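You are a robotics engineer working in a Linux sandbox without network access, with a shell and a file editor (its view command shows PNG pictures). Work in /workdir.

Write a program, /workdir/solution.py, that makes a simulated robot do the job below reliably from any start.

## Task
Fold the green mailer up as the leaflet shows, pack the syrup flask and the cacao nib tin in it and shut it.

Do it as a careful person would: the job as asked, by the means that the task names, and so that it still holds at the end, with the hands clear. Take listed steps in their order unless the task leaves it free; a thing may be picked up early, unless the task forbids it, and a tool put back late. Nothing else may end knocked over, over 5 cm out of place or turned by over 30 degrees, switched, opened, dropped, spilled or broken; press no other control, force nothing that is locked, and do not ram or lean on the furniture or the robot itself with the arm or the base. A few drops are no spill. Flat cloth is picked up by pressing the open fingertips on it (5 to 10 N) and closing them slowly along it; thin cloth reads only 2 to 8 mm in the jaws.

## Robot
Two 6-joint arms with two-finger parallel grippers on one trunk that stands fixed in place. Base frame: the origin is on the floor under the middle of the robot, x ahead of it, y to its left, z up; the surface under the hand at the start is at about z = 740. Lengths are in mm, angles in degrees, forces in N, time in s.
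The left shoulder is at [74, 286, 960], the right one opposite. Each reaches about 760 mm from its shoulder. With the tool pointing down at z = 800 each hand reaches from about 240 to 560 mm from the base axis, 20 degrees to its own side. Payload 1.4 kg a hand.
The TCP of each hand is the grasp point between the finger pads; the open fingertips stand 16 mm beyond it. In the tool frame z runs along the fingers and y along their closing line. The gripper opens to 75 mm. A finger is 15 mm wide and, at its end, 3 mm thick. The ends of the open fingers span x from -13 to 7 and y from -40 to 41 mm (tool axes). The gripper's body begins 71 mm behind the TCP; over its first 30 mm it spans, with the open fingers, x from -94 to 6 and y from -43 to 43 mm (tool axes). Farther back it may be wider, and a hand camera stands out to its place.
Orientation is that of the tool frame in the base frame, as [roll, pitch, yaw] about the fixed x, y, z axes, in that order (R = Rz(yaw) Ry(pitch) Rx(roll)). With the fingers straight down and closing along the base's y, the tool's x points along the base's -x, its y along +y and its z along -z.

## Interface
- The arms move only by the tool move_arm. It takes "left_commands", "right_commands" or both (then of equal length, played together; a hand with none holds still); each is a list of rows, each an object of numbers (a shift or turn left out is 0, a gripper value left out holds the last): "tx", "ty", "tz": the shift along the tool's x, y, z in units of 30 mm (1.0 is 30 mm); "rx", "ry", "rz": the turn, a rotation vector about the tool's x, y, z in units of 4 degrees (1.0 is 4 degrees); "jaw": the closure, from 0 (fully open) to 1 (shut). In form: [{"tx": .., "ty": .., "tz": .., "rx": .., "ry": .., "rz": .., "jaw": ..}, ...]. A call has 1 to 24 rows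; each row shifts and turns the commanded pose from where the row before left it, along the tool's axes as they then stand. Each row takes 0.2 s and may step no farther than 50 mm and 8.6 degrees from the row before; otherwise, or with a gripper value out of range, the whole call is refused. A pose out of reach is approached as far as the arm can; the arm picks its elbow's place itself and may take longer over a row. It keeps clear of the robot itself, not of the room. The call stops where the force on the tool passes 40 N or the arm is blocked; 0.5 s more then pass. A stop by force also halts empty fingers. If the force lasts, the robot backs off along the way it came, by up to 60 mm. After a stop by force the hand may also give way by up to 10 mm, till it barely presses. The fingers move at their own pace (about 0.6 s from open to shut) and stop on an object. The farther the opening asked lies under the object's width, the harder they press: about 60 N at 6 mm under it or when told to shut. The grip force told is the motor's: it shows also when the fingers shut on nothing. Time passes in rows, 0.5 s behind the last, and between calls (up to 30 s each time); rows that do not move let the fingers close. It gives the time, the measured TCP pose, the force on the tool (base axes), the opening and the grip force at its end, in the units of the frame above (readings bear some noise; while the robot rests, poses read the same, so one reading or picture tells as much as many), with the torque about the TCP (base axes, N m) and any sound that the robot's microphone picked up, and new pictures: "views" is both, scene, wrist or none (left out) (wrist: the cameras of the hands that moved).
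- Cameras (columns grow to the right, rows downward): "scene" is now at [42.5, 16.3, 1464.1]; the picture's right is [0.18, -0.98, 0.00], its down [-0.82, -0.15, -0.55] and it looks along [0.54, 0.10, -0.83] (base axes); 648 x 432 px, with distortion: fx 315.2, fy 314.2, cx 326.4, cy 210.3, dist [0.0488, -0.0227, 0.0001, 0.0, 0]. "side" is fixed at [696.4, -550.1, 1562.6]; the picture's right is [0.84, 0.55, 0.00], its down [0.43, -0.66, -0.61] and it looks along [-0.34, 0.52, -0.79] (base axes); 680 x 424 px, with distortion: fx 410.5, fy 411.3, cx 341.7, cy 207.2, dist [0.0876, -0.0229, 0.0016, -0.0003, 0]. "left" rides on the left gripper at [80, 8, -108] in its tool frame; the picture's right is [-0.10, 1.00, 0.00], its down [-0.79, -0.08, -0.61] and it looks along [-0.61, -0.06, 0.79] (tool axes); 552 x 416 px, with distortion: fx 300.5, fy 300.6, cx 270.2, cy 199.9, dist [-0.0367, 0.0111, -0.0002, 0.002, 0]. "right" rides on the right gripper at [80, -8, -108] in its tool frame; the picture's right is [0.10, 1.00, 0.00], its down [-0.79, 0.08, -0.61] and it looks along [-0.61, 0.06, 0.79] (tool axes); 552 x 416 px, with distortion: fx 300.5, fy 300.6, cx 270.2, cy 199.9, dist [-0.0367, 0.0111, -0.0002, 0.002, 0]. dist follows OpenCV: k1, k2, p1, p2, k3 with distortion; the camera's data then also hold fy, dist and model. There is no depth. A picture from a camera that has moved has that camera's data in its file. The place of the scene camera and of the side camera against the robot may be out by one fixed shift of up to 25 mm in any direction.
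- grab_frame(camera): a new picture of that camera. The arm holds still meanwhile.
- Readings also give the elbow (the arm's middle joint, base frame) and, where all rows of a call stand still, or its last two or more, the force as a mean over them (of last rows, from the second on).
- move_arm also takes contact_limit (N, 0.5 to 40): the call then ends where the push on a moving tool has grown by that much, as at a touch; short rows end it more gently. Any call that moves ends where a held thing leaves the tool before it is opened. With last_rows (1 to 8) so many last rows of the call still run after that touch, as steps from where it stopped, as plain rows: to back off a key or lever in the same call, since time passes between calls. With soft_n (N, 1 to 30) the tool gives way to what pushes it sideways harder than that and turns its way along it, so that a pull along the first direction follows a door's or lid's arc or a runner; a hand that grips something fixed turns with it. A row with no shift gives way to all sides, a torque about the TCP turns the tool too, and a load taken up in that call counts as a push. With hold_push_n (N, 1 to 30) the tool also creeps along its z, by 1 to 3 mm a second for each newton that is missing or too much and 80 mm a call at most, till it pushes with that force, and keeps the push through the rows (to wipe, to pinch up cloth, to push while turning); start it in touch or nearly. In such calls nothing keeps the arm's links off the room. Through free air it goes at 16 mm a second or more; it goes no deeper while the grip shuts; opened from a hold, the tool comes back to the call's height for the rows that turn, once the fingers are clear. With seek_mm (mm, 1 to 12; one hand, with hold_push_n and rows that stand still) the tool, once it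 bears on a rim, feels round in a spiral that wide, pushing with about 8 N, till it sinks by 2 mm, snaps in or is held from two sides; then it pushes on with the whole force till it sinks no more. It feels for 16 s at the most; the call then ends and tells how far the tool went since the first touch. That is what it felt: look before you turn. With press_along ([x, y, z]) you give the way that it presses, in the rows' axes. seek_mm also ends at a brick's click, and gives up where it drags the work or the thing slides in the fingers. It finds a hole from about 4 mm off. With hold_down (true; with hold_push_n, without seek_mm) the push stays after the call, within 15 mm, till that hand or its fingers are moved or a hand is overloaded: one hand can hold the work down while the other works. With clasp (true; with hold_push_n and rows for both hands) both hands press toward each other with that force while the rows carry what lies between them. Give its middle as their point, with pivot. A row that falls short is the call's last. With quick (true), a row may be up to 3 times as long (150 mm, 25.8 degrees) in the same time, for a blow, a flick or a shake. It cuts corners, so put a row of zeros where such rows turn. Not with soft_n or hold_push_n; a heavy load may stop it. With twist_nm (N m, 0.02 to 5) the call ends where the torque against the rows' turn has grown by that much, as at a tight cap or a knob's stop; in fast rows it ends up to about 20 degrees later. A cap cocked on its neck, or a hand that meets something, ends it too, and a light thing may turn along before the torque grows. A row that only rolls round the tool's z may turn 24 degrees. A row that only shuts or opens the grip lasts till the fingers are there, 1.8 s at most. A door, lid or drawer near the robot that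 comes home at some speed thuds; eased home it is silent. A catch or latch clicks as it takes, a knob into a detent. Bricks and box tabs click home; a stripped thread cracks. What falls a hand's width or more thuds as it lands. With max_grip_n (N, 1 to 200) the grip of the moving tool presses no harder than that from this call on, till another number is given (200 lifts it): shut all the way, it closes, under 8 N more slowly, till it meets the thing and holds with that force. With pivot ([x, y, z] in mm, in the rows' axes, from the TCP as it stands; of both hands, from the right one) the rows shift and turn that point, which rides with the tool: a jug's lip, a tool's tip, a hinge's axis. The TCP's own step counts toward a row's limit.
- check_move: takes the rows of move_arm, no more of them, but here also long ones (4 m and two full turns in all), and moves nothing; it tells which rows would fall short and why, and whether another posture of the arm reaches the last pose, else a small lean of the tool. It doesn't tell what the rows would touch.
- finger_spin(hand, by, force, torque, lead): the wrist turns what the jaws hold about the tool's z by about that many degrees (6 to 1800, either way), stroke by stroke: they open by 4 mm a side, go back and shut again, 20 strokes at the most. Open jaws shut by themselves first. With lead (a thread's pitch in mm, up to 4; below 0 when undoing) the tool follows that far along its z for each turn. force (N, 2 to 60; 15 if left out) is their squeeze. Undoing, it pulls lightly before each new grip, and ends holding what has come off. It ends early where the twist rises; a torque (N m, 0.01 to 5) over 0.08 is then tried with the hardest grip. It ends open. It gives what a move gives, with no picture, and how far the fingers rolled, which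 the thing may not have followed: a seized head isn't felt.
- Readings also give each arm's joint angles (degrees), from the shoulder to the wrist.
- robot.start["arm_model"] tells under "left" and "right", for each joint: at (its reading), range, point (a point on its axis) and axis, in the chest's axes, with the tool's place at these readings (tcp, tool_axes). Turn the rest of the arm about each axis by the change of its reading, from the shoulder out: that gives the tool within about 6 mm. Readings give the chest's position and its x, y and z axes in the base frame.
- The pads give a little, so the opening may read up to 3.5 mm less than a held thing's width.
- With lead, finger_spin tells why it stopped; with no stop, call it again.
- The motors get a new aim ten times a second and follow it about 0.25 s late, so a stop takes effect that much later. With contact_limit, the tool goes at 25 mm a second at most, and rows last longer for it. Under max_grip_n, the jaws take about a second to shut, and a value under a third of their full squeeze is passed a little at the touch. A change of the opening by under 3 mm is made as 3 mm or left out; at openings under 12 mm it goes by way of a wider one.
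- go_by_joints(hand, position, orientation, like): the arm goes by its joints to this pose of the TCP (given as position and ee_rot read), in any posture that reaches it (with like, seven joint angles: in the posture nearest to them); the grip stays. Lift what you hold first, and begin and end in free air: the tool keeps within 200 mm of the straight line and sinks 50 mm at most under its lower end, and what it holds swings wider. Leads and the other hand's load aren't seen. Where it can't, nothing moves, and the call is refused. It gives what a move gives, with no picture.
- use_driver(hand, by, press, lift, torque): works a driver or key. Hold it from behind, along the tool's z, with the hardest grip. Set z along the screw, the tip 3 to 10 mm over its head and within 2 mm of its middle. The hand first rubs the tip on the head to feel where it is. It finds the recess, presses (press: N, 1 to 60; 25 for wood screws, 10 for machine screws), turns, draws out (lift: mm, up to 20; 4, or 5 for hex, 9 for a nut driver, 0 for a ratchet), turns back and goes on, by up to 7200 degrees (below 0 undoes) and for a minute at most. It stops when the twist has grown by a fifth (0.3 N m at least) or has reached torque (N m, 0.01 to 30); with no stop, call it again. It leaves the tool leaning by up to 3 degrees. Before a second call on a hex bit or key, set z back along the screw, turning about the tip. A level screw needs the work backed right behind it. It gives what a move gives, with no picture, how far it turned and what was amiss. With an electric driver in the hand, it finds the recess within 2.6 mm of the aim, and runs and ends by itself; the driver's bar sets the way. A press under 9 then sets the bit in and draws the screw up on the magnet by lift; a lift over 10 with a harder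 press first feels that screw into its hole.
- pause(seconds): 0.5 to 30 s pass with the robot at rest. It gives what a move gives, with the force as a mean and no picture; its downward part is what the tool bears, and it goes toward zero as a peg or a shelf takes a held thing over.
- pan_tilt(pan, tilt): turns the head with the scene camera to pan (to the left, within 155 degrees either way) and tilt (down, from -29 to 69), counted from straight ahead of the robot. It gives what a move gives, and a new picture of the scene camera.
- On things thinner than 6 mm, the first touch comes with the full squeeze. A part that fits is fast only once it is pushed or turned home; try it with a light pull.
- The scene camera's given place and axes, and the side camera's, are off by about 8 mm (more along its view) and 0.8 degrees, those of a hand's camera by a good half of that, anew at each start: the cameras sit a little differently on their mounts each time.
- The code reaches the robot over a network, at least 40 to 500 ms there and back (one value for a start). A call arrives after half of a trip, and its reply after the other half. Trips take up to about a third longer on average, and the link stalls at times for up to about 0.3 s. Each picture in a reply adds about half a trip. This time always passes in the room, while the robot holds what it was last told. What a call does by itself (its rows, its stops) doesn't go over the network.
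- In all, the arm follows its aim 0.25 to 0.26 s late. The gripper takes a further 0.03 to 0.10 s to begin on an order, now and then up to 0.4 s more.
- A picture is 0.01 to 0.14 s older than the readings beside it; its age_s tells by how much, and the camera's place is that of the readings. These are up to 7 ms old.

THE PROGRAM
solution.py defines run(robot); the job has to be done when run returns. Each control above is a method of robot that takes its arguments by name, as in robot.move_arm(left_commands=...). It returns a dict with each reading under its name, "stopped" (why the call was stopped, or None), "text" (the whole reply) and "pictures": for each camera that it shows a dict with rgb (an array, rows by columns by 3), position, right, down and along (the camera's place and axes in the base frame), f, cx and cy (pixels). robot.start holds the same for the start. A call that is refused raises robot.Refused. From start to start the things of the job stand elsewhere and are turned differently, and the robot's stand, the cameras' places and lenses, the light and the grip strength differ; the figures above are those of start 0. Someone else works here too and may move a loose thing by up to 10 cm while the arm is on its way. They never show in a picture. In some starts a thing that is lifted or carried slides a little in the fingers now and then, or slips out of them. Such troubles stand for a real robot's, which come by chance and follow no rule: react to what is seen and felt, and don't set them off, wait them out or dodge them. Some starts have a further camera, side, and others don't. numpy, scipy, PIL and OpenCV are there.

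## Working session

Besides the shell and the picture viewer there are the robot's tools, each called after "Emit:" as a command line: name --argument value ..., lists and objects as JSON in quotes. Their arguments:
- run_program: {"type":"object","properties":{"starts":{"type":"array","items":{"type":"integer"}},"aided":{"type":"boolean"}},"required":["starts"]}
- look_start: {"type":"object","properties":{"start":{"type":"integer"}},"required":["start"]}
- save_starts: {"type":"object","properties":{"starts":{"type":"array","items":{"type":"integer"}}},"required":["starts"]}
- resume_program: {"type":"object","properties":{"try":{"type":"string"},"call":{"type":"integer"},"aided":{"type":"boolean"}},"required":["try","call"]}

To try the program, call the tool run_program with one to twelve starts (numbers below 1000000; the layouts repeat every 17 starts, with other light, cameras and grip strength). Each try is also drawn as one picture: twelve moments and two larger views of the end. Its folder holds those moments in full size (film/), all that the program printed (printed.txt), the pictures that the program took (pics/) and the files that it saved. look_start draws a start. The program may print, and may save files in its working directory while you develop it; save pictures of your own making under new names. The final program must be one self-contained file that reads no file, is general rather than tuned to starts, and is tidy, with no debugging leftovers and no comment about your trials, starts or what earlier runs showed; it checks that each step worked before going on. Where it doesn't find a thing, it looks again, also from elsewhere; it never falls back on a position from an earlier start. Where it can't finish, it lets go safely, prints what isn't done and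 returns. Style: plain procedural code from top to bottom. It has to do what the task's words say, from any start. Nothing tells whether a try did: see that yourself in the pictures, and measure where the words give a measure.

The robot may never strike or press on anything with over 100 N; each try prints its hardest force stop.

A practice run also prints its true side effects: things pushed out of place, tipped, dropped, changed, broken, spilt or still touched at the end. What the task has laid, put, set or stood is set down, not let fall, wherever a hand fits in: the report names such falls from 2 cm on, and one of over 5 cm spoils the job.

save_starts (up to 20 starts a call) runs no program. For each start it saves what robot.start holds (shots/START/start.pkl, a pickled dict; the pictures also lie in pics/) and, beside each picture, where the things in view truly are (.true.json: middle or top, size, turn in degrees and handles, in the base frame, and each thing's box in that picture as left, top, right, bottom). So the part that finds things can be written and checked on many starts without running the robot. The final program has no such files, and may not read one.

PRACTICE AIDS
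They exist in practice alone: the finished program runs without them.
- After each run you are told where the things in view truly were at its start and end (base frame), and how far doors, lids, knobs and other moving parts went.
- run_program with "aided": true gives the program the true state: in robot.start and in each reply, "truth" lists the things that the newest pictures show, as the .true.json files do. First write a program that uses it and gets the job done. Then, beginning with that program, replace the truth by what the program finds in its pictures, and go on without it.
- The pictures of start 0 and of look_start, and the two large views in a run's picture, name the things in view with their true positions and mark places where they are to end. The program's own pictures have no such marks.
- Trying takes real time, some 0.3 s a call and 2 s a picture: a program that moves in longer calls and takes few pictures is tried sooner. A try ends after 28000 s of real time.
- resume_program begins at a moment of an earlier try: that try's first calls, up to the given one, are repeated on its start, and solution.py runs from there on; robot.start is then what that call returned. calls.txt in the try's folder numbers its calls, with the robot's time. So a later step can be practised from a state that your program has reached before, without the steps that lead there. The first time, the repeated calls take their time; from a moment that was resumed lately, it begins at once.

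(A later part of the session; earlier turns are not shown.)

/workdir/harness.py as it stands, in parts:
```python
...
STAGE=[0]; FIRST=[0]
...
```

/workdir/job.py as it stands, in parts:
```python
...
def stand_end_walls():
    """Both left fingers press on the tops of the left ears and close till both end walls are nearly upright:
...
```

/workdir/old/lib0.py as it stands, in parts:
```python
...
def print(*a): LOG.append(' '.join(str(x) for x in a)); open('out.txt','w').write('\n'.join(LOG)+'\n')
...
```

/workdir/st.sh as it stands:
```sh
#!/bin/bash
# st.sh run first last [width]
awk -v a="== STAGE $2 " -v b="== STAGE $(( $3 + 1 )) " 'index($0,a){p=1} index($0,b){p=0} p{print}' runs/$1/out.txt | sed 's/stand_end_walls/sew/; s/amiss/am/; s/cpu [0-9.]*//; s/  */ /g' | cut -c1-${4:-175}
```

Emit:
run_program --starts '[102,111,113,121,122,124,129,130]' --aided true

```text
start 102: the program ran to its end; ended at 424 s after 223 calls; force stops 0; side effects: none; picture: runs/049_start102/film.png
truly, at the start (base frame, mm): green mailer middle [317.0, -108.0, 741.0], turned -82.0 degrees; syrup flask middle [333.0, 226.0, 751.0], turned 20.0 degrees; green mailer inside top [321.0, -107.0, 743.0], turned -82.0 degrees; cacao nib tin middle [545.0, -312.0, 750.0], turned -115.0 degrees; green mailer left inner wall middle [288.0, 93.0, 741.0], turned to 0.0 degrees (shut 90.0, open 0.0); green mailer left wall top middle [293.0, 56.0, 741.0], turned to 0.0 degrees (shut 90.0, open 0.0); green mailer left outer wall middle [299.0, 19.0, 741.0], turned to -0.0 degrees (shut 90.0, open 0.0); green mailer left front ear middle [212.0, -7.0, 741.0], turned to -0.0 degrees (shut 90.0, open 0.0); green mailer left back ear middle [389.0, 19.0, 741.0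], turned to 0.0 degrees (shut 90.0, open 0.0); green mailer front wall middle [228.0, -121.0, 741.0], turned to 0.0 degrees (shut 90.0, open 0.0); green mailer left lid wing middle [480.0, 25.0, 741.0], turned to 0.0 degrees (shut 90.0, open 0.0); green mailer back wall middle [408.0, -95.0, 741.0], turned to -0.0 degrees (shut 90.0, open 0.0); green mailer right inner wall middle [347.0, -309.0, 741.0], turned to 0.0 degrees (shut 90.0, open 0.0); green mailer right wall top middle [342.0, -272.0, 741.0], turned to 0.0 degrees (shut 90.0, open 0.0); green mailer lid middle [496.0, -82.0, 741.0], turned to -0.0 degrees (shut 90.0, open 0.0); green mailer right front ear middle [246.0, -235.0, 741.0], turned to -0.0 degrees (shut 90.0, open 0.0)
truly, at the end (base frame, mm): green mailer middle [311.0, -19.0, 741.0], turned -109.0 degrees; syrup flask middle [345.0, 416.0, 751.0], turned 56.0 degrees; green mailer inside top [315.0, -21.0, 743.0], turned -109.0 degrees; cacao nib tin middle [433.0, -428.0, 750.0], turned -129.0 degrees; green mailer right inner wall middle [258.0, -171.0, 828.0], turned to -1.3 degrees (shut 90.0, open 0.0); green mailer right lid wing middle [381.0, -158.0, 852.0], turned to 0.1 degrees (shut 90.0, open 0.0); green mailer right wall top middle [266.0, -149.0, 799.0], turned to -1.3 degrees (shut 90.0, open 0.0); green mailer left inner wall middle [379.0, 172.0, 743.0], turned to 0.1 degrees (shut 90.0, open 0.0); green mailer right back ear middle [326.0, -125.0, 782.0], turned to 78.2 degrees (shut 90.0, open 0.0); green mailer right outer wall middle [273.0, -127.0, 769.0], turned to 52.8 degrees (shut 90.0, open 0.0); green mailer left wall top middle [366.0, 137.0, 742.0], turned to 0.0 degrees (shut 90.0, open 0.0); green mailer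 left front ear middle [301.0, 92.0, 780.0], turned to 64.0 degrees (shut 90.0, open 0.0); green mailer right front ear middle [239.0, -91.0, 781.0], turned to 86.1 degrees (shut 90.0, open 0.0); green mailer left outer wall middle [354.0, 102.0, 742.0], turned to 0.5 degrees (shut 90.0, open 0.0); green mailer tuck flap middle [452.0, -69.0, 930.0], turned to 1.0 degrees (shut 90.0, open 0.0); green mailer lid middle [417.0, -56.0, 853.0], turned to -0.1 degrees (shut 90.0, open 0.0)
truly, parts that move: green mailer left inner wall turns from 90 (shut) to 0 (open) degrees: 0 at the start, 0 to 0.1 on the way, 0.1 at the end; green mailer left wall top turns from 90 (shut) to 0 (open) degrees: 0 at the start, -0.1 to 0.1 on the way, 0 at the end; green mailer left outer wall turns from 90 (shut) to 0 (open) degrees: -0 at the start, -1.6 to 7.1 on the way, 0.5 at the end; green mailer left front ear turns from 90 (shut) to 0 (open) degrees: -0 at the start, -1.6 to 160.4 on the way, 64 at the end; green mailer left back ear turns from 90 (shut) to 0 (open) degrees: 0 at the start, -0.2 to 154.6 on the way, 60.8 at the end; green mailer front wall turns from 90 (shut) to 0 (open) degrees: 0 at the start, -2.4 to 137 on the way, 69.5 at the end; green mailer left lid wing turns from 90 (shut) to 0 (open) degrees: 0 at the start, -0.7 to 1 on the way, -0.7 at the end; green mailer back wall turns from 90 (shut) to 0 (open) degrees: -0 at the start, -0 to 136.8 on the way, 63.7 at the end
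Not done: rolling the right wall over, rolling the left wall over, packing the flask, packing the tin, folding the wings, folding the tuck flap, shutting the lid. a place is out of reach

start 111: the program ran to its end; ended at 718 s after 309 calls; force stops 0; side effects: none; picture: runs/049_start111/film.png
truly, at the start (base frame, mm): green mailer middle [372.0, 40.0, 741.0], turned -87.0 degrees; syrup flask middle [417.0, 437.0, 751.0], turned -33.0 degrees; green mailer inside top [376.0, 41.0, 743.0], turned -87.0 degrees; cacao nib tin middle [338.0, -378.0, 750.0], turned -93.0 degrees; green mailer right front ear middle [289.0, -79.0, 741.0], turned to -0.0 degrees (shut 90.0, open 0.0); green mailer front wall middle [281.0, 36.0, 741.0], turned to 0.0 degrees (shut 90.0, open 0.0); green mailer right outer wall middle [379.0, -87.0, 741.0], turned to -0.0 degrees (shut 90.0, open 0.0); green mailer right wall top middle [381.0, -125.0, 741.0], turned to 0.0 degrees (shut 90.0, open 0.0); green mailer right inner wall middle [383.0, -162.0, 741.0], turned to 0.0 degrees (shut 90.0, open 0.0); green mailer right back ear middle [468.0, -70.0, 741.0], turned to 0.0 degrees (shut 90.0, open 0.0); green mailer left front ear middle [276.0, 151.0, 741.0], turned to -0.0 degrees (shut 90.0, open 0.0); green mailer back wall middle [463.0, 45.0, 741.0], turned to -0.0 degrees (shut 90.0, open 0.0); green mailer left outer wall middle [365.0, 168.0, 741.0], turned to -0.0 degrees (shut 90.0, open 0.0); green mailer left inner wall middle [361.0, 243.0, 741.0], turned to 0.0 degrees (shut 90.0, open 0.0); green mailer left wall top middle [363.0, 206.0, 741.0], turned to 0.0 degrees (shut 90.0, open 0.0); basil capsule middle [447.0, 845.0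, 751.0], turned -90.0 degrees
truly, at the end (base frame, mm): green mailer middle [375.0, -2.0, 741.0], turned -89.0 degrees; syrup flask middle [404.0, -8.0, 754.0], turned -89.0 degrees; green mailer inside top [379.0, -2.0, 743.0], turned -89.0 degrees; cacao nib tin middle [403.0, -7.0, 775.0], turned -89.0 degrees; green mailer left wall top middle [374.0, 88.0, 810.0], turned to 91.6 degrees (shut 90.0, open 0.0); green mailer right wall top middle [376.0, -92.0, 811.0], turned to 90.4 degrees (shut 90.0, open 0.0); green mailer left outer wall middle [374.0, 91.0, 776.0], turned to 89.6 degrees (shut 90.0, open 0.0); green mailer right outer wall middle [376.0, -96.0, 776.0], turned to 89.6 degrees (shut 90.0, open 0.0); green mailer left inner wall middle [374.0, 84.0, 776.0], turned to 87.8 degrees (shut 90.0, open 0.0); green mailer left lid wing middle [376.0, 78.0, 783.0], turned to 93.5 degrees (shut 90.0, open 0.0); green mailer right inner wall middle [376.0, -88.0, 777.0], turned to 89.0 degrees (shut 90.0, open 0.0); green mailer right lid wing middle [378.0, -83.0, 783.0], turned to 93.5 degrees (shut 90.0, open 0.0); green mailer left back ear middle [405.0, 88.0, 774.0], turned to 89.5 degrees (shut 90.0, open 0.0); green mailer lid middle [375.0, -2.0, 808.0], turned to 91.3 degrees (shut 90.0, open 0.0); green mailer front wall middle [318.0, -3.0, 776.0], turned to 89.3 degrees (shut 90.0, open 0.0); green mailer tuck flap middle [321.0, -3.0, 775.0], turned to 88.3 degrees (shut 90.0, open 0.0)
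truly, parts that move: green mailer right front ear turns from 90 (shut) to 0 (open) degrees: -0 at the start, -3.4 to 163 on the way, 89.5 at the end; green mailer front wall turns from 90 (shut) to 0 (open) degrees: 0 at the start, -9.1 to 137.1 on the way, 89.3 at the end; green mailer right outer wall turns from 90 (shut) to 0 (open) degrees: -0 at the start, -0 to 120.1 on the way, 89.6 at the end; green mailer right wall top turns from 90 (shut) to 0 (open) degrees: 0 at the start, -2.8 to 98.6 on the way, 90.4 at the end; green mailer right inner wall turns from 90 (shut) to 0 (open) degrees: 0 at the start, -3.2 to 107.5 on the way, 89 at the end; green mailer right back ear turns from 90 (shut) to 0 (open) degrees: 0 at the start, 0 to 159.4 on the way, 89.5 at the end; green mailer left front ear turns from 90 (shut) to 0 (open) degrees: -0 at the start, -1.6 to 162.7 on the way, 89.5 at the end; green mailer back wall turns from 90 (shut) to 0 (open) degrees: -0 at the start, -0 to 137 on the way, 91.1 at the end
The mailer is folded, packed and shut.

start 113: the program ran to its end; ended at 725 s after 331 calls; force stops 0; side effects: none; picture: runs/049_start113/film.png
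truly, at the start (base frame, mm): green mailer middle [455.0, -57.0, 741.0], turned -110.0 degrees; syrup flask middle [457.0, 288.0, 751.0], turned 9.0 degrees; green mailer inside top [458.0, -59.0, 743.0], turned -110.0 degrees; cacao nib tin middle [624.0, -358.0, 750.0], turned -148.0 degrees; green mailer left front ear middle [409.0, 81.0, 741.0], turned to -0.0 degrees (shut 90.0, open 0.0); green mailer front wall middle [369.0, -27.0, 741.0], turned to 0.0 degrees (shut 90.0, open 0.0); green mailer left outer wall middle [497.0, 63.0, 741.0], turned to -0.0 degrees (shut 90.0, open 0.0); green mailer left wall top middle [510.0, 99.0, 741.0], turned to 0.0 degrees (shut 90.0, open 0.0); green mailer left inner wall middle [523.0, 134.0, 741.0], turned to 0.0 degrees (shut 90.0, open 0.0); green mailer right front ear middle [331.0, -136.0, 741.0], turned to -0.0 degrees (shut 90.0, open 0.0); green mailer left back ear middle [578.0, 21.0, 741.0], turned to 0.0 degrees (shut 90.0, open 0.0); green mailer right outer wall middle [412.0, -178.0, 741.0], turned to -0.0 degrees (shut 90.0, open 0.0); green mailer back wall middle [540.0, -88.0, 741.0], turned to -0.0 degrees (shut 90.0, open 0.0); green mailer right wall top middle [399.0, -214.0, 741.0], turned to 0.0 degrees (shut 90.0, open 0.0); green mailer right inner wall middle [386.0, -249.0, 741.0], turned to 0.0 degrees (shut 90.0, open 0.0); green mailer right back ear middle [500.0, -196.0, 741.0], turned to 0.0 degrees (shut 90.0, open 0.0)
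truly, at the end (base frame, mm): green mailer middle [365.0, 2.0, 741.0], turned -88.0 degrees; syrup flask middle [393.0, 0.0, 754.0], turned -88.0 degrees; green mailer inside top [369.0, 2.0, 743.0], turned -88.0 degrees; green mailer left wall top middle [362.0, 92.0, 810.0], turned to 91.3 degrees (shut 90.0, open 0.0); green mailer right wall top middle [367.0, -88.0, 811.0], turned to 86.8 degrees (shut 90.0, open 0.0); green mailer left front ear middle [330.0, 91.0, 775.0], turned to 89.5 degrees (shut 90.0, open 0.0); green mailer right front ear middle [335.0, -89.0, 775.0], turned to 89.5 degrees (shut 90.0, open 0.0); green mailer left outer wall middle [362.0, 95.0, 776.0], turned to 89.6 degrees (shut 90.0, open 0.0); green mailer right outer wall middle [367.0, -92.0, 776.0], turned to 89.6 degrees (shut 90.0, open 0.0); green mailer left inner wall middle [362.0, 88.0, 776.0], turned to 88.1 degrees (shut 90.0, open 0.0); green mailer left lid wing middle [364.0, 82.0, 783.0], turned to 93.5 degrees (shut 90.0, open 0.0); green mailer right inner wall middle [367.0, -84.0, 777.0], turned to 92.6 degrees (shut 90.0, open 0.0); green mailer right lid wing middle [368.0, -79.0, 783.0], turned to 93.3 degrees (shut 90.0, open 0.0); green mailer left back ear middle [393.0, 93.0, 774.0], turned to 89.5 degrees (shut 90.0, open 0.0); green mailer right back ear middle [398.0, -87.0, 774.0], turned to 89.5 degrees (shut 90.0, open 0.0); green mailer lid middle [365.0, 2.0, 808.0], turned to 91.3 degrees (shut 90.0, open 0.0)
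truly, parts that move: green mailer left front ear turns from 90 (shut) to 0 (open) degrees: -0 at the start, -1.6 to 166 on the way, 89.5 at the end; green mailer front wall turns from 90 (shut) to 0 (open) degrees: 0 at the start, -9.1 to 137.2 on the way, 89.3 at the end; green mailer left outer wall turns from 90 (shut) to 0 (open) degrees: -0 at the start, -1.9 to 90.4 on the way, 89.6 at the end; green mailer left wall top turns from 90 (shut) to 0 (open) degrees: 0 at the start, 0 to 99.6 on the way, 91.3 at the end; green mailer left inner wall turns from 90 (shut) to 0 (open) degrees: 0 at the start, 0 to 107.8 on the way, 88.1 at the end; green mailer right front ear turns from 90 (shut) to 0 (open) degrees: -0 at the start, -3.4 to 162.1 on the way, 89.5 at the end; green mailer left back ear turns from 90 (shut) to 0 (open) degrees: 0 at the start, -0.6 to 157.1 on the way, 89.5 at the end; green mailer right outer wall turns from 90 (shut) to 0 (open) degrees: -0 at the start, -0 to 120.8 on the way, 89.6 at the end
The mailer is folded, packed and shut.

start 121: the program ran to its end; ended at 758 s after 356 calls; force stops 0; side effects: none; picture: runs/049_start121/film.png
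truly, at the start (base frame, mm): green mailer middle [287.0, 2.0, 741.0], turned -89.0 degrees; syrup flask middle [522.0, 306.0, 751.0], turned 67.0 degrees; green mailer inside top [291.0, 2.0, 743.0], turned -89.0 degrees; cacao nib tin middle [456.0, -232.0, 750.0], turned -27.0 degrees; green mailer right inner wall middle [291.0, -201.0, 741.0], turned to 0.0 degrees (shut 90.0, open 0.0); green mailer left inner wall middle [283.0, 205.0, 741.0], turned to 0.0 degrees (shut 90.0, open 0.0); green mailer right wall top middle [291.0, -164.0, 741.0], turned to 0.0 degrees (shut 90.0, open 0.0); green mailer left wall top middle [284.0, 168.0, 741.0], turned to 0.0 degrees (shut 90.0, open 0.0); green mailer right outer wall middle [290.0, -126.0, 741.0], turned to -0.0 degrees (shut 90.0, open 0.0); green mailer left outer wall middle [285.0, 130.0, 741.0], turned to -0.0 degrees (shut 90.0, open 0.0); green mailer right front ear middle [200.0, -115.0, 741.0], turned to -0.0 degrees (shut 90.0, open 0.0); green mailer left front ear middle [195.0, 115.0, 741.0], turned to -0.0 degrees (shut 90.0, open 0.0); green mailer right back ear middle [379.0, -111.0, 741.0], turned to 0.0 degrees (shut 90.0, open 0.0); green mailer left back ear middle [375.0, 119.0, 741.0], turned to 0.0 degrees (shut 90.0, open 0.0)
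truly, at the end (base frame, mm): green mailer middle [383.0, -2.0, 741.0], turned -90.0 degrees; cacao nib tin middle [411.0, -6.0, 775.0], turned 90.0 degrees; green mailer left wall top middle [383.0, 88.0, 811.0], turned to 90.4 degrees (shut 90.0, open 0.0); green mailer right wall top middle [384.0, -92.0, 810.0], turned to 91.5 degrees (shut 90.0, open 0.0); green mailer left front ear middle [351.0, 88.0, 775.0], turned to 89.5 degrees (shut 90.0, open 0.0); green mailer left outer wall middle [383.0, 91.0, 776.0], turned to 89.6 degrees (shut 90.0, open 0.0); green mailer right front ear middle [352.0, -92.0, 775.0], turned to 89.5 degrees (shut 90.0, open 0.0); green mailer left inner wall middle [383.0, 84.0, 777.0], turned to 89.0 degrees (shut 90.0, open 0.0); green mailer left lid wing middle [384.0, 78.0, 783.0], turned to 93.6 degrees (shut 90.0, open 0.0); green mailer right outer wall middle [384.0, -96.0, 776.0], turned to 89.6 degrees (shut 90.0, open 0.0); green mailer left back ear middle [413.0, 88.0, 774.0], turned to 89.5 degrees (shut 90.0, open 0.0); green mailer right inner wall middle [384.0, -89.0, 776.0], turned to 87.9 degrees (shut 90.0, open 0.0); green mailer right lid wing middle [385.0, -83.0, 783.0], turned to 92.7 degrees (shut 90.0, open 0.0); green mailer lid middle [383.0, -2.0, 808.0], turned to 91.3 degrees (shut 90.0, open 0.0); green mailer front wall middle [326.0, -2.0, 776.0], turned to 89.3 degrees (shut 90.0, open 0.0); green mailer back wall middle [439.0, -2.0, 776.0], turned to 91.1 degrees (shut 90.0, open 0.0)
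truly, parts that move: green mailer right inner wall turns from 90 (shut) to 0 (open) degrees: 0 at the start, -3.2 to 111.3 on the way, 87.9 at the end; green mailer left inner wall turns from 90 (shut) to 0 (open) degrees: 0 at the start, 0 to 111.1 on the way, 89 at the end; green mailer right wall top turns from 90 (shut) to 0 (open) degrees: 0 at the start, -3.6 to 97.6 on the way, 91.5 at the end; green mailer left wall top turns from 90 (shut) to 0 (open) degrees: 0 at the start, 0 to 99.6 on the way, 90.4 at the end; green mailer right outer wall turns from 90 (shut) to 0 (open) degrees: -0 at the start, -0 to 121.2 on the way, 89.6 at the end; green mailer left outer wall turns from 90 (shut) to 0 (open) degrees: -0 at the start, -2.7 to 90.4 on the way, 89.6 at the end; green mailer right front ear turns from 90 (shut) to 0 (open) degrees: -0 at the start, -3.3 to 163 on the way, 89.5 at the end; green mailer left front ear turns from 90 (shut) to 0 (open) degrees: -0 at the start, -1.6 to 167 on the way, 89.5 at the end
The mailer is folded, packed and shut.

start 122: the program ran to its end; ended at 822 s after 330 calls; force stops 0; side effects: none; picture: runs/049_start122/film.png
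truly, at the start (base frame, mm): green mailer middle [391.0, 128.0, 741.0], turned -64.0 degrees; syrup flask middle [420.0, 501.0, 751.0], turned 136.0 degrees; green mailer inside top [395.0, 129.0, 743.0], turned -64.0 degrees; cacao nib tin middle [582.0, -126.0, 750.0], turned 146.0 degrees; green mailer left inner wall middle [303.0, 311.0, 741.0], turned to 0.0 degrees (shut 90.0, open 0.0); green mailer left wall top middle [319.0, 277.0, 741.0], turned to 0.0 degrees (shut 90.0, open 0.0); green mailer left outer wall middle [336.0, 243.0, 741.0], turned to -0.0 degrees (shut 90.0, open 0.0); green mailer left back ear middle [422.0, 270.0, 741.0], turned to 0.0 degrees (shut 90.0, open 0.0); green mailer left front ear middle [261.0, 192.0, 741.0], turned to -0.0 degrees (shut 90.0, open 0.0); green mailer left lid wing middle [507.0, 303.0, 741.0], turned to 0.0 degrees (shut 90.0, open 0.0); green mailer back wall middle [473.0, 167.0, 741.0], turned to -0.0 degrees (shut 90.0, open 0.0); green mailer front wall middle [310.0, 88.0, 741.0], turned to 0.0 degrees (shut 90.0, open 0.0); green mailer lid middle [554.0, 206.0, 741.0], turned to -0.0 degrees (shut 90.0, open 0.0); green mailer right outer wall middle [447.0, 12.0, 741.0], turned to -0.0 degrees (shut 90.0, open 0.0); green mailer right back ear middle [522.0, 63.0, 741.0], turned to 0.0 degrees (shut 90.0, open 0.0); green mailer right front ear middle [361.0, -15.0, 741.0], turned to -0.0 degrees (shut 90.0, open 0.0)
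truly, at the end (base frame, mm): green mailer right wall top middle [385.0, -90.0, 810.0], turned to 90.8 degrees (shut 90.0, open 0.0); green mailer left wall top middle [383.0, 90.0, 810.0], turned to 90.6 degrees (shut 90.0, open 0.0); green mailer right front ear middle [353.0, -90.0, 775.0], turned to 89.5 degrees (shut 90.0, open 0.0); green mailer left front ear middle [351.0, 90.0, 775.0], turned to 89.5 degrees (shut 90.0, open 0.0); green mailer right outer wall middle [385.0, -93.0, 776.0], turned to 89.6 degrees (shut 90.0, open 0.0); green mailer left outer wall middle [383.0, 94.0, 776.0], turned to 89.6 degrees (shut 90.0, open 0.0); green mailer right inner wall middle [385.0, -86.0, 776.0], turned to 88.6 degrees (shut 90.0, open 0.0); green mailer right lid wing middle [386.0, -80.0, 783.0], turned to 93.9 degrees (shut 90.0, open 0.0); green mailer left inner wall middle [383.0, 87.0, 776.0], turned to 88.8 degrees (shut 90.0, open 0.0); green mailer left lid wing middle [385.0, 81.0, 783.0], turned to 93.8 degrees (shut 90.0, open 0.0); green mailer lid middle [384.0, 0.0, 808.0], turned to 91.3 degrees (shut 90.0, open 0.0); green mailer front wall middle [327.0, 0.0, 776.0], turned to 89.3 degrees (shut 90.0, open 0.0); green mailer tuck flap middle [330.0, 0.0, 775.0], turned to 88.3 degrees (shut 90.0, open 0.0); green mailer back wall middle [440.0, 1.0, 776.0], turned to 91.1 degrees (shut 90.0, open 0.0)
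truly, parts that move: green mailer left inner wall turns from 90 (shut) to 0 (open) degrees: 0 at the start, 0 to 105.5 on the way, 88.8 at the end; green mailer left wall top turns from 90 (shut) to 0 (open) degrees: 0 at the start, 0 to 99.6 on the way, 90.6 at the end; green mailer left outer wall turns from 90 (shut) to 0 (open) degrees: -0 at the start, -2 to 90.4 on the way, 89.6 at the end; green mailer left back ear turns from 90 (shut) to 0 (open) degrees: 0 at the start, -0.2 to 153.2 on the way, 89.5 at the end; green mailer left front ear turns from 90 (shut) to 0 (open) degrees: -0 at the start, -1.3 to 159.9 on the way, 89.5 at the end; green mailer left lid wing turns from 90 (shut) to 0 (open) degrees: 0 at the start, -0.2 to 172 on the way, 93.8 at the end; green mailer back wall turns from 90 (shut) to 0 (open) degrees: -0 at the start, -0.1 to 137.2 on the way, 91.1 at the end; green mailer front wall turns from 90 (shut) to 0 (open) degrees: 0 at the start, -8.9 to 136.5 on the way, 89.3 at the end
Not done: shutting the lid. the mailer is not seen as expected

start 124: the program ran to its end; ended at 746 s after 334 calls; force stops 0; side effects: none; picture: runs/049_start124/film.png
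truly, at the start (base frame, mm): green mailer middle [353.0, 101.0, 741.0], turned -117.0 degrees; syrup flask middle [548.0, 334.0, 751.0], turned 128.0 degrees; green mailer inside top [356.0, 99.0, 743.0], turned -117.0 degrees; cacao nib tin middle [501.0, -212.0, 750.0], turned -6.0 degrees; green mailer left front ear middle [325.0, 244.0, 741.0], turned to -0.0 degrees (shut 90.0, open 0.0); green mailer right inner wall middle [260.0, -80.0, 741.0], turned to 0.0 degrees (shut 90.0, open 0.0); green mailer left inner wall middle [445.0, 282.0, 741.0], turned to 0.0 degrees (shut 90.0, open 0.0); green mailer left wall top middle [428.0, 249.0, 741.0], turned to 0.0 degrees (shut 90.0, open 0.0); green mailer right wall top middle [277.0, -47.0, 741.0], turned to 0.0 degrees (shut 90.0, open 0.0); green mailer left outer wall middle [411.0, 215.0, 741.0], turned to -0.0 degrees (shut 90.0, open 0.0); green mailer right lid wing middle [464.0, -77.0, 741.0], turned to 0.0 degrees (shut 90.0, open 0.0); green mailer right back ear middle [380.0, -42.0, 741.0], turned to 0.0 degrees (shut 90.0, open 0.0); green mailer front wall middle [272.0, 142.0, 741.0], turned to 0.0 degrees (shut 90.0, open 0.0)
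truly, at the end (base frame, mm): green mailer middle [399.0, -2.0, 741.0], turned -88.0 degrees; syrup flask middle [427.0, 14.0, 754.0], turned 92.0 degrees; green mailer left wall top middle [395.0, 88.0, 810.0], turned to 91.1 degrees (shut 90.0, open 0.0); green mailer right wall top middle [403.0, -92.0, 810.0], turned to 90.6 degrees (shut 90.0, open 0.0); green mailer right front ear middle [371.0, -94.0, 775.0], turned to 89.5 degrees (shut 90.0, open 0.0); green mailer left front ear middle [363.0, 87.0, 775.0], turned to 89.5 degrees (shut 90.0, open 0.0); green mailer left outer wall middle [395.0, 91.0, 776.0], turned to 89.6 degrees (shut 90.0, open 0.0); green mailer right outer wall middle [403.0, -96.0, 776.0], turned to 89.6 degrees (shut 90.0, open 0.0); green mailer left inner wall middle [395.0, 84.0, 776.0], turned to 88.3 degrees (shut 90.0, open 0.0); green mailer right inner wall middle [402.0, -88.0, 776.0], turned to 88.8 degrees (shut 90.0, open 0.0); green mailer right lid wing middle [404.0, -82.0, 783.0], turned to 93.4 degrees (shut 90.0, open 0.0); green mailer left lid wing middle [397.0, 78.0, 783.0], turned to 94.2 degrees (shut 90.0, open 0.0); green mailer left back ear middle [425.0, 89.0, 774.0], turned to 89.5 degrees (shut 90.0, open 0.0); green mailer lid middle [399.0, -2.0, 808.0], turned to 91.3 degrees (shut 90.0, open 0.0); green mailer front wall middle [342.0, -5.0, 776.0], turned to 89.3 degrees (shut 90.0, open 0.0); green mailer tuck flap middle [345.0, -4.0, 775.0], turned to 88.3 degrees (shut 90.0, open 0.0)
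truly, parts that move: green mailer left front ear turns from 90 (shut) to 0 (open) degrees: -0 at the start, -1.8 to 161.9 on the way, 89.5 at the end; green mailer right inner wall turns from 90 (shut) to 0 (open) degrees: 0 at the start, -2.8 to 109.1 on the way, 88.8 at the end; green mailer left inner wall turns from 90 (shut) to 0 (open) degrees: 0 at the start, 0 to 107.5 on the way, 88.3 at the end; green mailer left wall top turns from 90 (shut) to 0 (open) degrees: 0 at the start, 0 to 99.6 on the way, 91.1 at the end; green mailer right wall top turns from 90 (shut) to 0 (open) degrees: 0 at the start, -2.6 to 99.3 on the way, 90.6 at the end; green mailer left outer wall turns from 90 (shut) to 0 (open) degrees: -0 at the start, -1.8 to 90.4 on the way, 89.6 at the end; green mailer right lid wing turns from 90 (shut) to 0 (open) degrees: 0 at the start, 0 to 172 on the way, 93.4 at the end; green mailer right back ear turns from 90 (shut) to 0 (open) degrees: 0 at the start, 0 to 156.5 on the way, 89.5 at the end
The mailer is folded, packed and shut.

start 129: the program ran to its end; ended at 768 s after 385 calls; force stops 0; side effects: none; picture: runs/049_start129/film.png
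truly, at the start (base frame, mm): green mailer middle [376.0, -27.0, 741.0], turned -122.0 degrees; syrup flask middle [402.0, 324.0, 751.0], turned -4.0 degrees; green mailer inside top [379.0, -30.0, 743.0], turned -122.0 degrees; cacao nib tin middle [541.0, -316.0, 750.0], turned -157.0 degrees; green mailer front wall middle [299.0, 20.0, 741.0], turned to 0.0 degrees (shut 90.0, open 0.0); green mailer left front ear middle [360.0, 118.0, 741.0], turned to -0.0 degrees (shut 90.0, open 0.0); green mailer right front ear middle [239.0, -78.0, 741.0], turned to -0.0 degrees (shut 90.0, open 0.0); green mailer left outer wall middle [443.0, 81.0, 741.0], turned to -0.0 degrees (shut 90.0, open 0.0); green mailer left wall top middle [463.0, 113.0, 741.0], turned to 0.0 degrees (shut 90.0, open 0.0); green mailer right outer wall middle [308.0, -136.0, 741.0], turned to -0.0 degrees (shut 90.0, open 0.0); green mailer left inner wall middle [483.0, 145.0, 741.0], turned to 0.0 degrees (shut 90.0, open 0.0); green mailer back wall middle [453.0, -76.0, 741.0], turned to -0.0 degrees (shut 90.0, open 0.0); green mailer right wall top middle [288.0, -168.0, 741.0], turned to 0.0 degrees (shut 90.0, open 0.0); green mailer left back ear middle [513.0, 23.0, 741.0], turned to 0.0 degrees (shut 90.0, open 0.0); green mailer right inner wall middle [269.0, -200.0, 741.0], turned to 0.0 degrees (shut 90.0, open 0.0); green mailer right back ear middle [391.0, -173.0, 741.0], turned to 0.0 degrees (shut 90.0, open 0.0)
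truly, at the end (base frame, mm): green mailer middle [381.0, -55.0, 741.0], turned -75.0 degrees; syrup flask middle [408.0, -56.0, 754.0], turned -76.0 degrees; green mailer inside top [385.0, -54.0, 743.0], turned -75.0 degrees; cacao nib tin middle [406.0, -48.0, 775.0], turned -76.0 degrees; green mailer right lid wing middle [408.0, -132.0, 846.0], turned to 92.8 degrees (shut 90.0, open 0.0); green mailer right wall top middle [404.0, -142.0, 810.0], turned to 90.8 degrees (shut 90.0, open 0.0); green mailer right front ear middle [374.0, -150.0, 774.0], turned to 89.5 degrees (shut 90.0, open 0.0); green mailer right outer wall middle [404.0, -146.0, 776.0], turned to 89.6 degrees (shut 90.0, open 0.0); green mailer tuck flap middle [354.0, -62.0, 899.0], turned to 73.7 degrees (shut 90.0, open 0.0); green mailer right inner wall middle [403.0, -139.0, 776.0], turned to 88.7 degrees (shut 90.0, open 0.0); green mailer front wall middle [327.0, -69.0, 776.0], turned to 90.6 degrees (shut 90.0, open 0.0); green mailer lid middle [409.0, -48.0, 859.0], turned to 28.5 degrees (shut 90.0, open 0.0); green mailer left lid wing middle [367.0, 25.0, 846.0], turned to 92.5 degrees (shut 90.0, open 0.0); green mailer left wall top middle [358.0, 32.0, 810.0], turned to 91.7 degrees (shut 90.0, open 0.0); green mailer left outer wall middle [357.0, 35.0, 776.0], turned to 89.6 degrees (shut 90.0, open 0.0); green mailer left inner wall middle [359.0, 28.0, 776.0], turned to 87.7 degrees (shut 90.0, open 0.0)
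truly, parts that move: green mailer front wall turns from 90 (shut) to 0 (open) degrees: 0 at the start, -3.5 to 137.5 on the way, 90.6 at the end; green mailer left front ear turns from 90 (shut) to 0 (open) degrees: -0 at the start, -2 to 163.3 on the way, 89.5 at the end; green mailer right front ear turns from 90 (shut) to 0 (open) degrees: -0 at the start, -3.6 to 156 on the way, 89.5 at the end; green mailer left outer wall turns from 90 (shut) to 0 (open) degrees: -0 at the start, -1.8 to 90.4 on the way, 89.6 at the end; green mailer left wall top turns from 90 (shut) to 0 (open) degrees: 0 at the start, 0 to 99.7 on the way, 91.7 at the end; green mailer right outer wall turns from 90 (shut) to 0 (open) degrees: -0 at the start, -0 to 119 on the way, 89.6 at the end; green mailer left inner wall turns from 90 (shut) to 0 (open) degrees: 0 at the start, 0 to 110.2 on the way, 87.7 at the end; green mailer back wall turns from 90 (shut) to 0 (open) degrees: -0 at the start, -0 to 136.9 on the way, 90.6 at the end
Not done: shutting the lid. the mailer is not seen as expected

start 130: the program ran to its end; ended at 664 s after 301 calls; force stops 0; side effects: none; picture: runs/049_start130/film.png
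truly, at the start (base frame, mm): green mailer middle [455.0, -57.0, 741.0], turned -110.0 degrees; syrup flask middle [457.0, 288.0, 751.0], turned 9.0 degrees; green mailer inside top [458.0, -59.0, 743.0], turned -110.0 degrees; cacao nib tin middle [624.0, -358.0, 750.0], turned -148.0 degrees; green mailer left front ear middle [409.0, 81.0, 741.0], turned to -0.0 degrees (shut 90.0, open 0.0); green mailer front wall middle [369.0, -27.0, 741.0], turned to 0.0 degrees (shut 90.0, open 0.0); green mailer left outer wall middle [497.0, 63.0, 741.0], turned to -0.0 degrees (shut 90.0, open 0.0); green mailer left wall top middle [510.0, 99.0, 741.0], turned to 0.0 degrees (shut 90.0, open 0.0); green mailer right front ear middle [331.0, -136.0, 741.0], turned to -0.0 degrees (shut 90.0, open 0.0); green mailer left inner wall middle [523.0, 134.0, 741.0], turned to 0.0 degrees (shut 90.0, open 0.0); green mailer left back ear middle [578.0, 21.0, 741.0], turned to 0.0 degrees (shut 90.0, open 0.0); green mailer right outer wall middle [412.0, -178.0, 741.0], turned to -0.0 degrees (shut 90.0, open 0.0); green mailer back wall middle [540.0, -88.0, 741.0], turned to -0.0 degrees (shut 90.0, open 0.0); green mailer right wall top middle [399.0, -214.0, 741.0], turned to 0.0 degrees (shut 90.0, open 0.0); green mailer right inner wall middle [386.0, -249.0, 741.0], turned to 0.0 degrees (shut 90.0, open 0.0); green mailer right back ear middle [500.0, -196.0, 741.0], turned to 0.0 degrees (shut 90.0, open 0.0)
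truly, at the end (base frame, mm): green mailer middle [366.0, 4.0, 741.0], turned -88.0 degrees; syrup flask middle [395.0, -13.0, 754.0], turned -88.0 degrees; green mailer inside top [370.0, 4.0, 743.0], turned -88.0 degrees; green mailer left wall top middle [364.0, 94.0, 810.0], turned to 91.2 degrees (shut 90.0, open 0.0); green mailer right wall top middle [369.0, -86.0, 810.0], turned to 91.0 degrees (shut 90.0, open 0.0); green mailer left front ear middle [332.0, 93.0, 775.0], turned to 89.5 degrees (shut 90.0, open 0.0); green mailer right front ear middle [337.0, -87.0, 775.0], turned to 89.5 degrees (shut 90.0, open 0.0); green mailer left outer wall middle [364.0, 97.0, 776.0], turned to 89.6 degrees (shut 90.0, open 0.0); green mailer right outer wall middle [369.0, -90.0, 776.0], turned to 89.6 degrees (shut 90.0, open 0.0); green mailer left inner wall middle [364.0, 90.0, 776.0], turned to 88.2 degrees (shut 90.0, open 0.0); green mailer left lid wing middle [365.0, 84.0, 783.0], turned to 93.1 degrees (shut 90.0, open 0.0); green mailer right inner wall middle [369.0, -82.0, 776.0], turned to 88.4 degrees (shut 90.0, open 0.0); green mailer right lid wing middle [370.0, -77.0, 783.0], turned to 93.4 degrees (shut 90.0, open 0.0); green mailer left back ear middle [394.0, 95.0, 774.0], turned to 89.5 degrees (shut 90.0, open 0.0); green mailer lid middle [367.0, 4.0, 808.0], turned to 91.3 degrees (shut 90.0, open 0.0); green mailer front wall middle [310.0, 2.0, 776.0], turned to 89.3 degrees (shut 90.0, open 0.0)
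truly, parts that move: green mailer left front ear turns from 90 (shut) to 0 (open) degrees: -0 at the start, -1.9 to 166.1 on the way, 89.5 at the end; green mailer front wall turns from 90 (shut) to 0 (open) degrees: 0 at the start, -3.9 to 137.5 on the way, 89.3 at the end; green mailer left outer wall turns from 90 (shut) to 0 (open) degrees: -0 at the start, -2.1 to 90.4 on the way, 89.6 at the end; green mailer left wall top turns from 90 (shut) to 0 (open) degrees: 0 at the start, 0 to 99.5 on the way, 91.2 at the end; green mailer right front ear turns from 90 (shut) to 0 (open) degrees: -0 at the start, -3.5 to 162.5 on the way, 89.5 at the end; green mailer left inner wall turns from 90 (shut) to 0 (open) degrees: 0 at the start, 0 to 109.6 on the way, 88.2 at the end; green mailer left back ear turns from 90 (shut) to 0 (open) degrees: 0 at the start, -0.5 to 151.6 on the way, 89.5 at the end; green mailer right outer wall turns from 90 (shut) to 0 (open) degrees: -0 at the start, -0 to 121 on the way, 89.6 at the end
The mailer is folded, packed and shut.
```

```bash
cd /workdir && cat > sew.py <<'E'
import re,sys,glob
for f in sorted(glob.glob('runs/%s_start*/out.txt'%sys.argv[1])):
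    tr={}; out=None
    for l in open(f):
        for k,v in re.findall(r'\b(back|front|Lbe|Lfe)=(-?\d+)',l.split('|')[-1]): tr[k]=int(v)
        m=re.search(r'stand_end_walls:(\d+) l\((-?\d+) (-?\d+) (-?\d+)\).* o(\d+) roll (\S+)',l)
        if m and int(m[4])>90:
            if out: print(out)
            out='%s b%d f%d Lbe%d Lfe%d :'%(f[14:-8],tr['back'],tr['front'],tr['Lbe'],tr['Lfe'])
        elif m and int(m[4])>78: pre='y%s r%s'%(m[3],m[6].split('/')[0])
        elif m and int(m[5])>70: out+=' pre %s touch y%s |'%(pre,m[3])
        elif m: last='g%s y%s r%s'%(m[5],m[3],m[6])
        m=re.search(r'SURVEY stand_end_walls.*back (\d+/\d+) front (\d+/\d+)',l)
        if m: out+=' %s b%s f%s;'%(last,m[1],m[2])
        if 'WITHDRAW' in l and out: out+=' W:'+l.strip()[9:40]
        if 'RESULT 8' in l: print(out,l.split()[4]); out=None
    if out: print(out)
E
python3 sew.py 049; cat > sm.sh <<'E'
#!/bin/bash
for d in runs/$1_start*; do echo "--- ${d#*start}: $(grep -E '^== STAGE' $d/out.txt | awk '{printf "%s:%s ", $3, $(NF-4)}') $(awk '/^== STAGE/{s=$3} /WITHDRAW/{$1="";printf "[%s%s] ",s,substr($0,1,45)} /^== RESULT/{if($5!="True")printf "[%s %s] ",s,$5} /SHORT|CRASH/{printf "[%s %s %s] ",s,$3,"SHORT/CRASH"}' $d/out.txt)"; done
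E
chmod +x sm.sh; ./sm.sh 049
```

```text
102 b64 f70 Lbe76 Lfe82 : pre y5 r0.4 touch y5 | g46 y6 r0.9/0.0 b74/74 f78/77; g32 y2 r-3.0/-4.2 b78/79 f82/81; g20 y-3 r-11.2/-10.8 b62/64 f69/92; W:the end walls do not stand upri
102 b64 f70 Lbe72 Lfe77 : pre y9 r0.6 touch y13 | g45 y9 r1.2/0.0 b81/81 f72/71; W:the end walls do not stand upri
102 b64 f70 Lbe72 Lfe79 : pre y4 r0.2 touch y7 | g45 y8 r0.9/0.0 b78/78 f73/74; W:the end walls do not stand upri
102 b64 f70 Lbe72 Lfe79 : pre y-1 r-0.2 touch y5 | g45 y5 r0.8/0.0 b76/76 f75/76; g32 y8 r2.0/0.9 b79/78 f82/83; g20 y4 r-1.8/-2.6 b89/88 f91/92; g25 y3 r-3.7/-4.1 b87/87 f89/90; g27 y2 r-4.3/-5.5 b87/87 f88/90; W:a place is out of reach W:a place is out of reach
111 b65 f71 Lbe84 Lfe85 : pre y4 r-0.3 touch y7 | g46 y5 r2.2/0.0 b79/79 f75/75; g32 y8 r4.6/3.4 b84/84 f81/81; g24 y8 r8.6/8.3 b87/87 f85/85; g24 y10 r11.7/11.5 b86/86 f86/87; True
113 b66 f70 Lbe80 Lfe86 : pre y4 r-0.1 touch y7 | g45 y8 r1.5/0.0 b76/77 f80/79; g32 y6 r-1.4/-3.4 b84/84 f83/82; g28 y7 r-2.9/-3.8 b86/87 f85/83; True
121 b65 f70 Lbe81 Lfe89 : pre y6 r-0.0 touch y13 | g45 y7 r2.7/0.0 b79/79 f71/70; W:the end walls do not stand upri
121 b65 f68 Lbe81 Lfe89 : pre y1 r0.1 touch y8 | g46 y7 r2.3/0.0 b78/78 f71/70; W:the end walls do not stand upri
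121 b65 f70 Lbe81 Lfe89 : pre y-3 r0.4 touch y0 | g46 y4 r2.2/0.0 b76/76 f81/82; g32 y1 r-2.5/-5.1 b84/84 f85/85; g28 y0 r-4.1/-6.5 b85/85 f86/86; True
122 b67 f71 Lbe78 Lfe87 : pre y5 r0.4 touch y10 | g45 y9 r1.3/0.0 b79/79 f74/74; g33 y12 r4.8/3.8 b82/83 f81/81; g23 y12 r7.2/6.1 b87/87 f85/84; True
124 b65 f71 Lbe78 Lfe87 : pre y4 r0.0 touch y6 | g46 y7 r2.5/0.0 b76/76 f79/79; g32 y5 r0.6/-2.5 b84/84 f83/82; g28 y7 r0.9/-1.7 b86/86 f85/84; g23 y6 r1.1/-0.9 b87/87 f87/86; True
129 b64 f71 Lbe80 Lfe84 : pre y5 r0.0 touch y8 | g46 y5 r0.7/0.0 b78/78 f76/74; g33 y7 r2.7/2.5 b83/83 f79/80; g21 y7 r6.9/7.7 b87/87 f84/85; g21 y9 r11.1/12.0 b86/86 f86/86; True
130 b66 f70 Lbe78 Lfe87 : pre y4 r0.2 touch y7 | g45 y7 r1.9/0.0 b76/76 f77/76; g32 y7 r1.3/-0.5 b83/83 f80/80; g22 y7 r4.2/3.2 b87/87 f85/86; g22 y8 r6.7/6.3 b86/86 f86/86; True
--- 102: 0:0 1:23 2:32 3:40 4:80 5:81 6:95 7:110 8:126  [8 the end walls do not stand upright] [8 the end walls do not stand upright] [8 the end walls do not stand upright] [8 roll_wall:555 SHORT/CRASH] [8 a place is out of reach] [8 withdraw:832 SHORT/CRASH] [8 a place is out of reach] 
--- 111: 0:0 1:23 2:25 3:33 4:74 5:75 6:90 7:105 8:121 9:170 10:225 11:244 12:263 13:281 14:290  [9 the left finger did not get under the side w] 
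--- 113: 0:0 1:23 2:32 3:41 4:115 5:116 6:130 7:145 8:161 9:208 10:244 11:266 12:284 13:302 14:311  [3 the right finger did not get under the side ] 
--- 121: 0:0 1:23 2:34 3:42 4:82 5:83 6:98 7:112 8:128 9:208 10:264 11:284 12:305 13:323 14:332  [8 the end walls do not stand upright] [8 the end walls do not stand upright] [9 the left finger did not get under the side w] 
--- 122: 0:0 1:23 2:25 3:33 4:78 5:79 6:95 7:110 8:126 9:173 10:208 11:227 12:246 13:264 14:273  [14 False] [14 the mailer is not seen as expected] [14 the mailer is not seen as expected] [14 the mailer is not seen as expected] [14 the mailer is not seen as expected] 
--- 124: 0:0 1:23 2:34 3:42 4:92 5:93 6:109 7:125 8:141 9:191 10:245 11:265 12:285 13:303 14:312  [9 the left finger did not get under the side w] 
--- 129: 0:0 1:23 2:32 3:41 4:114 5:115 6:129 7:144 8:160 9:207 10:243 11:261 12:279 13:297 14:326  [3 the right finger did not get under the side ] [13 crease_tuck:753 SHORT/CRASH] [13 a place is out of reach] [13 withdraw:833 SHORT/CRASH] [13 withdraw:833 SHORT/CRASH] [13 withdraw:833 SHORT/CRASH] [13 crease_tuck:753 SHORT/CRASH] [13 a place is out of reach] [13 withdraw:833 SHORT/CRASH] [13 withdraw:833 SHORT/CRASH] [13 withdraw:833 SHORT/CRASH] [14 stopped in row 1 (right hand): the held thin] [14 the mailer is not seen as expected] [14 the mailer is not seen as expected] [14 the mailer is not seen as expected] [14 the mailer is not seen as expected] 
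--- 130: 0:0 1:23 2:32 3:41 4:89 5:90 6:104 7:119 8:135 9:183 10:217 11:235 12:252 13:270 14:279  
```

```bash
cd /workdir && ./st.sh 049_start121 8 8 170 | grep -E "sew|lift_rails" | head -9;  ./st.sh 049_start102 8 8 170 | grep -E "sew|lift_rails" | head -13; ./st.sh 049_start102 8 8 260 | grep -E "SHORT|SURVEY close" | head
```

```text
144 t337 sew:459 l(-72 1 98) lag(0 3 0) F(0 0 0) o75 roll 0.0/0.0 | 
145 t338 sew:460 l(-71 1 83) lag(-1 3 -1) F(0 0 1) o75 roll 0.0/0.0 | 
146 t339 sew:460 l(-71 2 82) lag(-1 5 0) F(0 -1 1) o75 roll -0.2/0.0 | 
147 t340 sew:460 l(-71 6 82) lag(-1 3 0) F(0 -1 0) o75 roll -0.0/0.0 | 
148 t342 sew:461 l(-73 13 69) lag(1 -5 -1) F(1 -1 9) o75 roll 3.4/0.0 | back=60
149 t344 sew:467 l(-71 7 65) lag(-1 -2 0) F(-2 -1 15) o45 roll 2.7/0.0 | Lbe=84 back=79
150 SURVEY sew:468 (370 7 -89) true (368 4 741 -90 0) am 0.00 back 79/79 front 71/70 | 
151 t347 lift_rails:451 l(-69 4 69) lag(-1 3 -2) F(0 0 3) o46 | back=74 front=68
152 t349 lift_rails:452 l(-120 -8 118) lag(0 8 7) F(1 -1 0) o46 | Lbe=81 back=65
142 t312 sew:459 l(-72 6 103) lag(0 -2 -5) F(0 0 1) o75 roll 0.4/0.0 | 
143 t313 sew:460 l(-73 6 85) lag(1 -2 -3) F(-1 0 0) o75 roll 0.4/0.0 | 
144 t314 sew:460 l(-72 5 85) lag(0 -2 -3) F(0 1 1) o75 roll 0.4/0.0 | 
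145 t316 sew:461 l(-74 5 69) lag(2 -3 -1) F(-2 -1 10) o75 roll 1.4/0.0 | box=(372 2 742 -90 0)
146 t317 sew:467 l(-74 6 65) lag(2 -8 0) F(-2 3 13) o46 roll 0.9/0.0 | box=(372 2 741 -90 0) back=74 front=77
147 SURVEY sew:468 (373 7 -89) true (372 2 741 -90 0) am 0.01 back 74/74 front 78/77 | 
148 t320 sew:467 l(-76 2 60) lag(4 -6 1) F(-2 2 16) o32 roll -3.0/-4.2 | back=79 front=81
149 SURVEY sew:468 (373 7 -89) true (372 2 741 -90 0) am 0.01 back 78/79 front 82/81 | 
150 t322 sew:467 l(-78 -3 49) lag(6 -3 9) F(0 2 14) o20 roll -11.2/-10.8 | box=(354 0 742 -94 0) Lbe=72 Lfe=77 back=64 front=92
151 SURVEY sew:468 (354 3 -93) true (354 0 742 -94 0) am 0.01 back 62/64 front 69/92 | 
152 t325 lift_rails:451 l(-80 11 55) lag(-2 0 -3) F(0 2 2) o20 | box=(354 0 741 -94 0)
153 t327 lift_rails:452 l(-118 -3 123) lag(-2 3 2) F(2 -1 -1) o20 | front=70
165 t345 sew:459 l(-72 11 101) lag(0 -3 -3) F(-1 0 0) o75 roll 0.8/0.0 | 
127 SURVEY close_right_wall:567 (375 8 -89) true (372 2 741 -90 0) am 0.00 back 43/44 front 54/53 Rwal 58/59 Rtop -0/-1 Rlin 0/-1 Lfe 82/82 Lbe 78/76 | 
141 SURVEY close_right_wall:582 (373 7 -89) true (372 2 741 -90 0) am 0.01 back 62/64 front 71/70 | 
164 SURVEY close_right_wall:567 (357 5 -93) true (354 0 741 -94 0) am 0.00 back 63/64 front 70/70 Rwal 52/54 Rtop -1/-1 Rlin 3/-1 Lfe 79/77 Lbe 74/72 | 
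178 SURVEY close_right_wall:567 (357 5 -92) true (354 -1 741 -93 0) am 0.00 back 64/64 front 70/70 Rwal 51/54 Rtop -2/-1 Rlin 5/-1 Lfe 78/79 Lbe 74/72 | 
193 SURVEY close_right_wall:567 (360 4 -92) true (356 -1 741 -93 0) am 0.00 back 64/64 front 69/70 Rwal 50/54 Rtop 2/-1 Rlin 3/-1 Lfe 80/79 Lbe 73/71 | 
209 t409 roll_wall:555 r(278 14 140) lag(-43 -28 -108) F(0 0 0) o20 | !! SHORT right hand out of reach, approached as far as the arm can: row 7 (row 7: the arm would meet the robot's body; short by 17.0 mm and 6.0 degrees)
212 t410 withdraw:832 r(275 13 143) lag(-3 -1 2) F(1 0 1) o20 | !! SHORT right hand out of reach, approached as far as the arm can: row 1 (row 1: the arm would meet the robot's body; short by 6.0 mm and 3.0 degrees)
```

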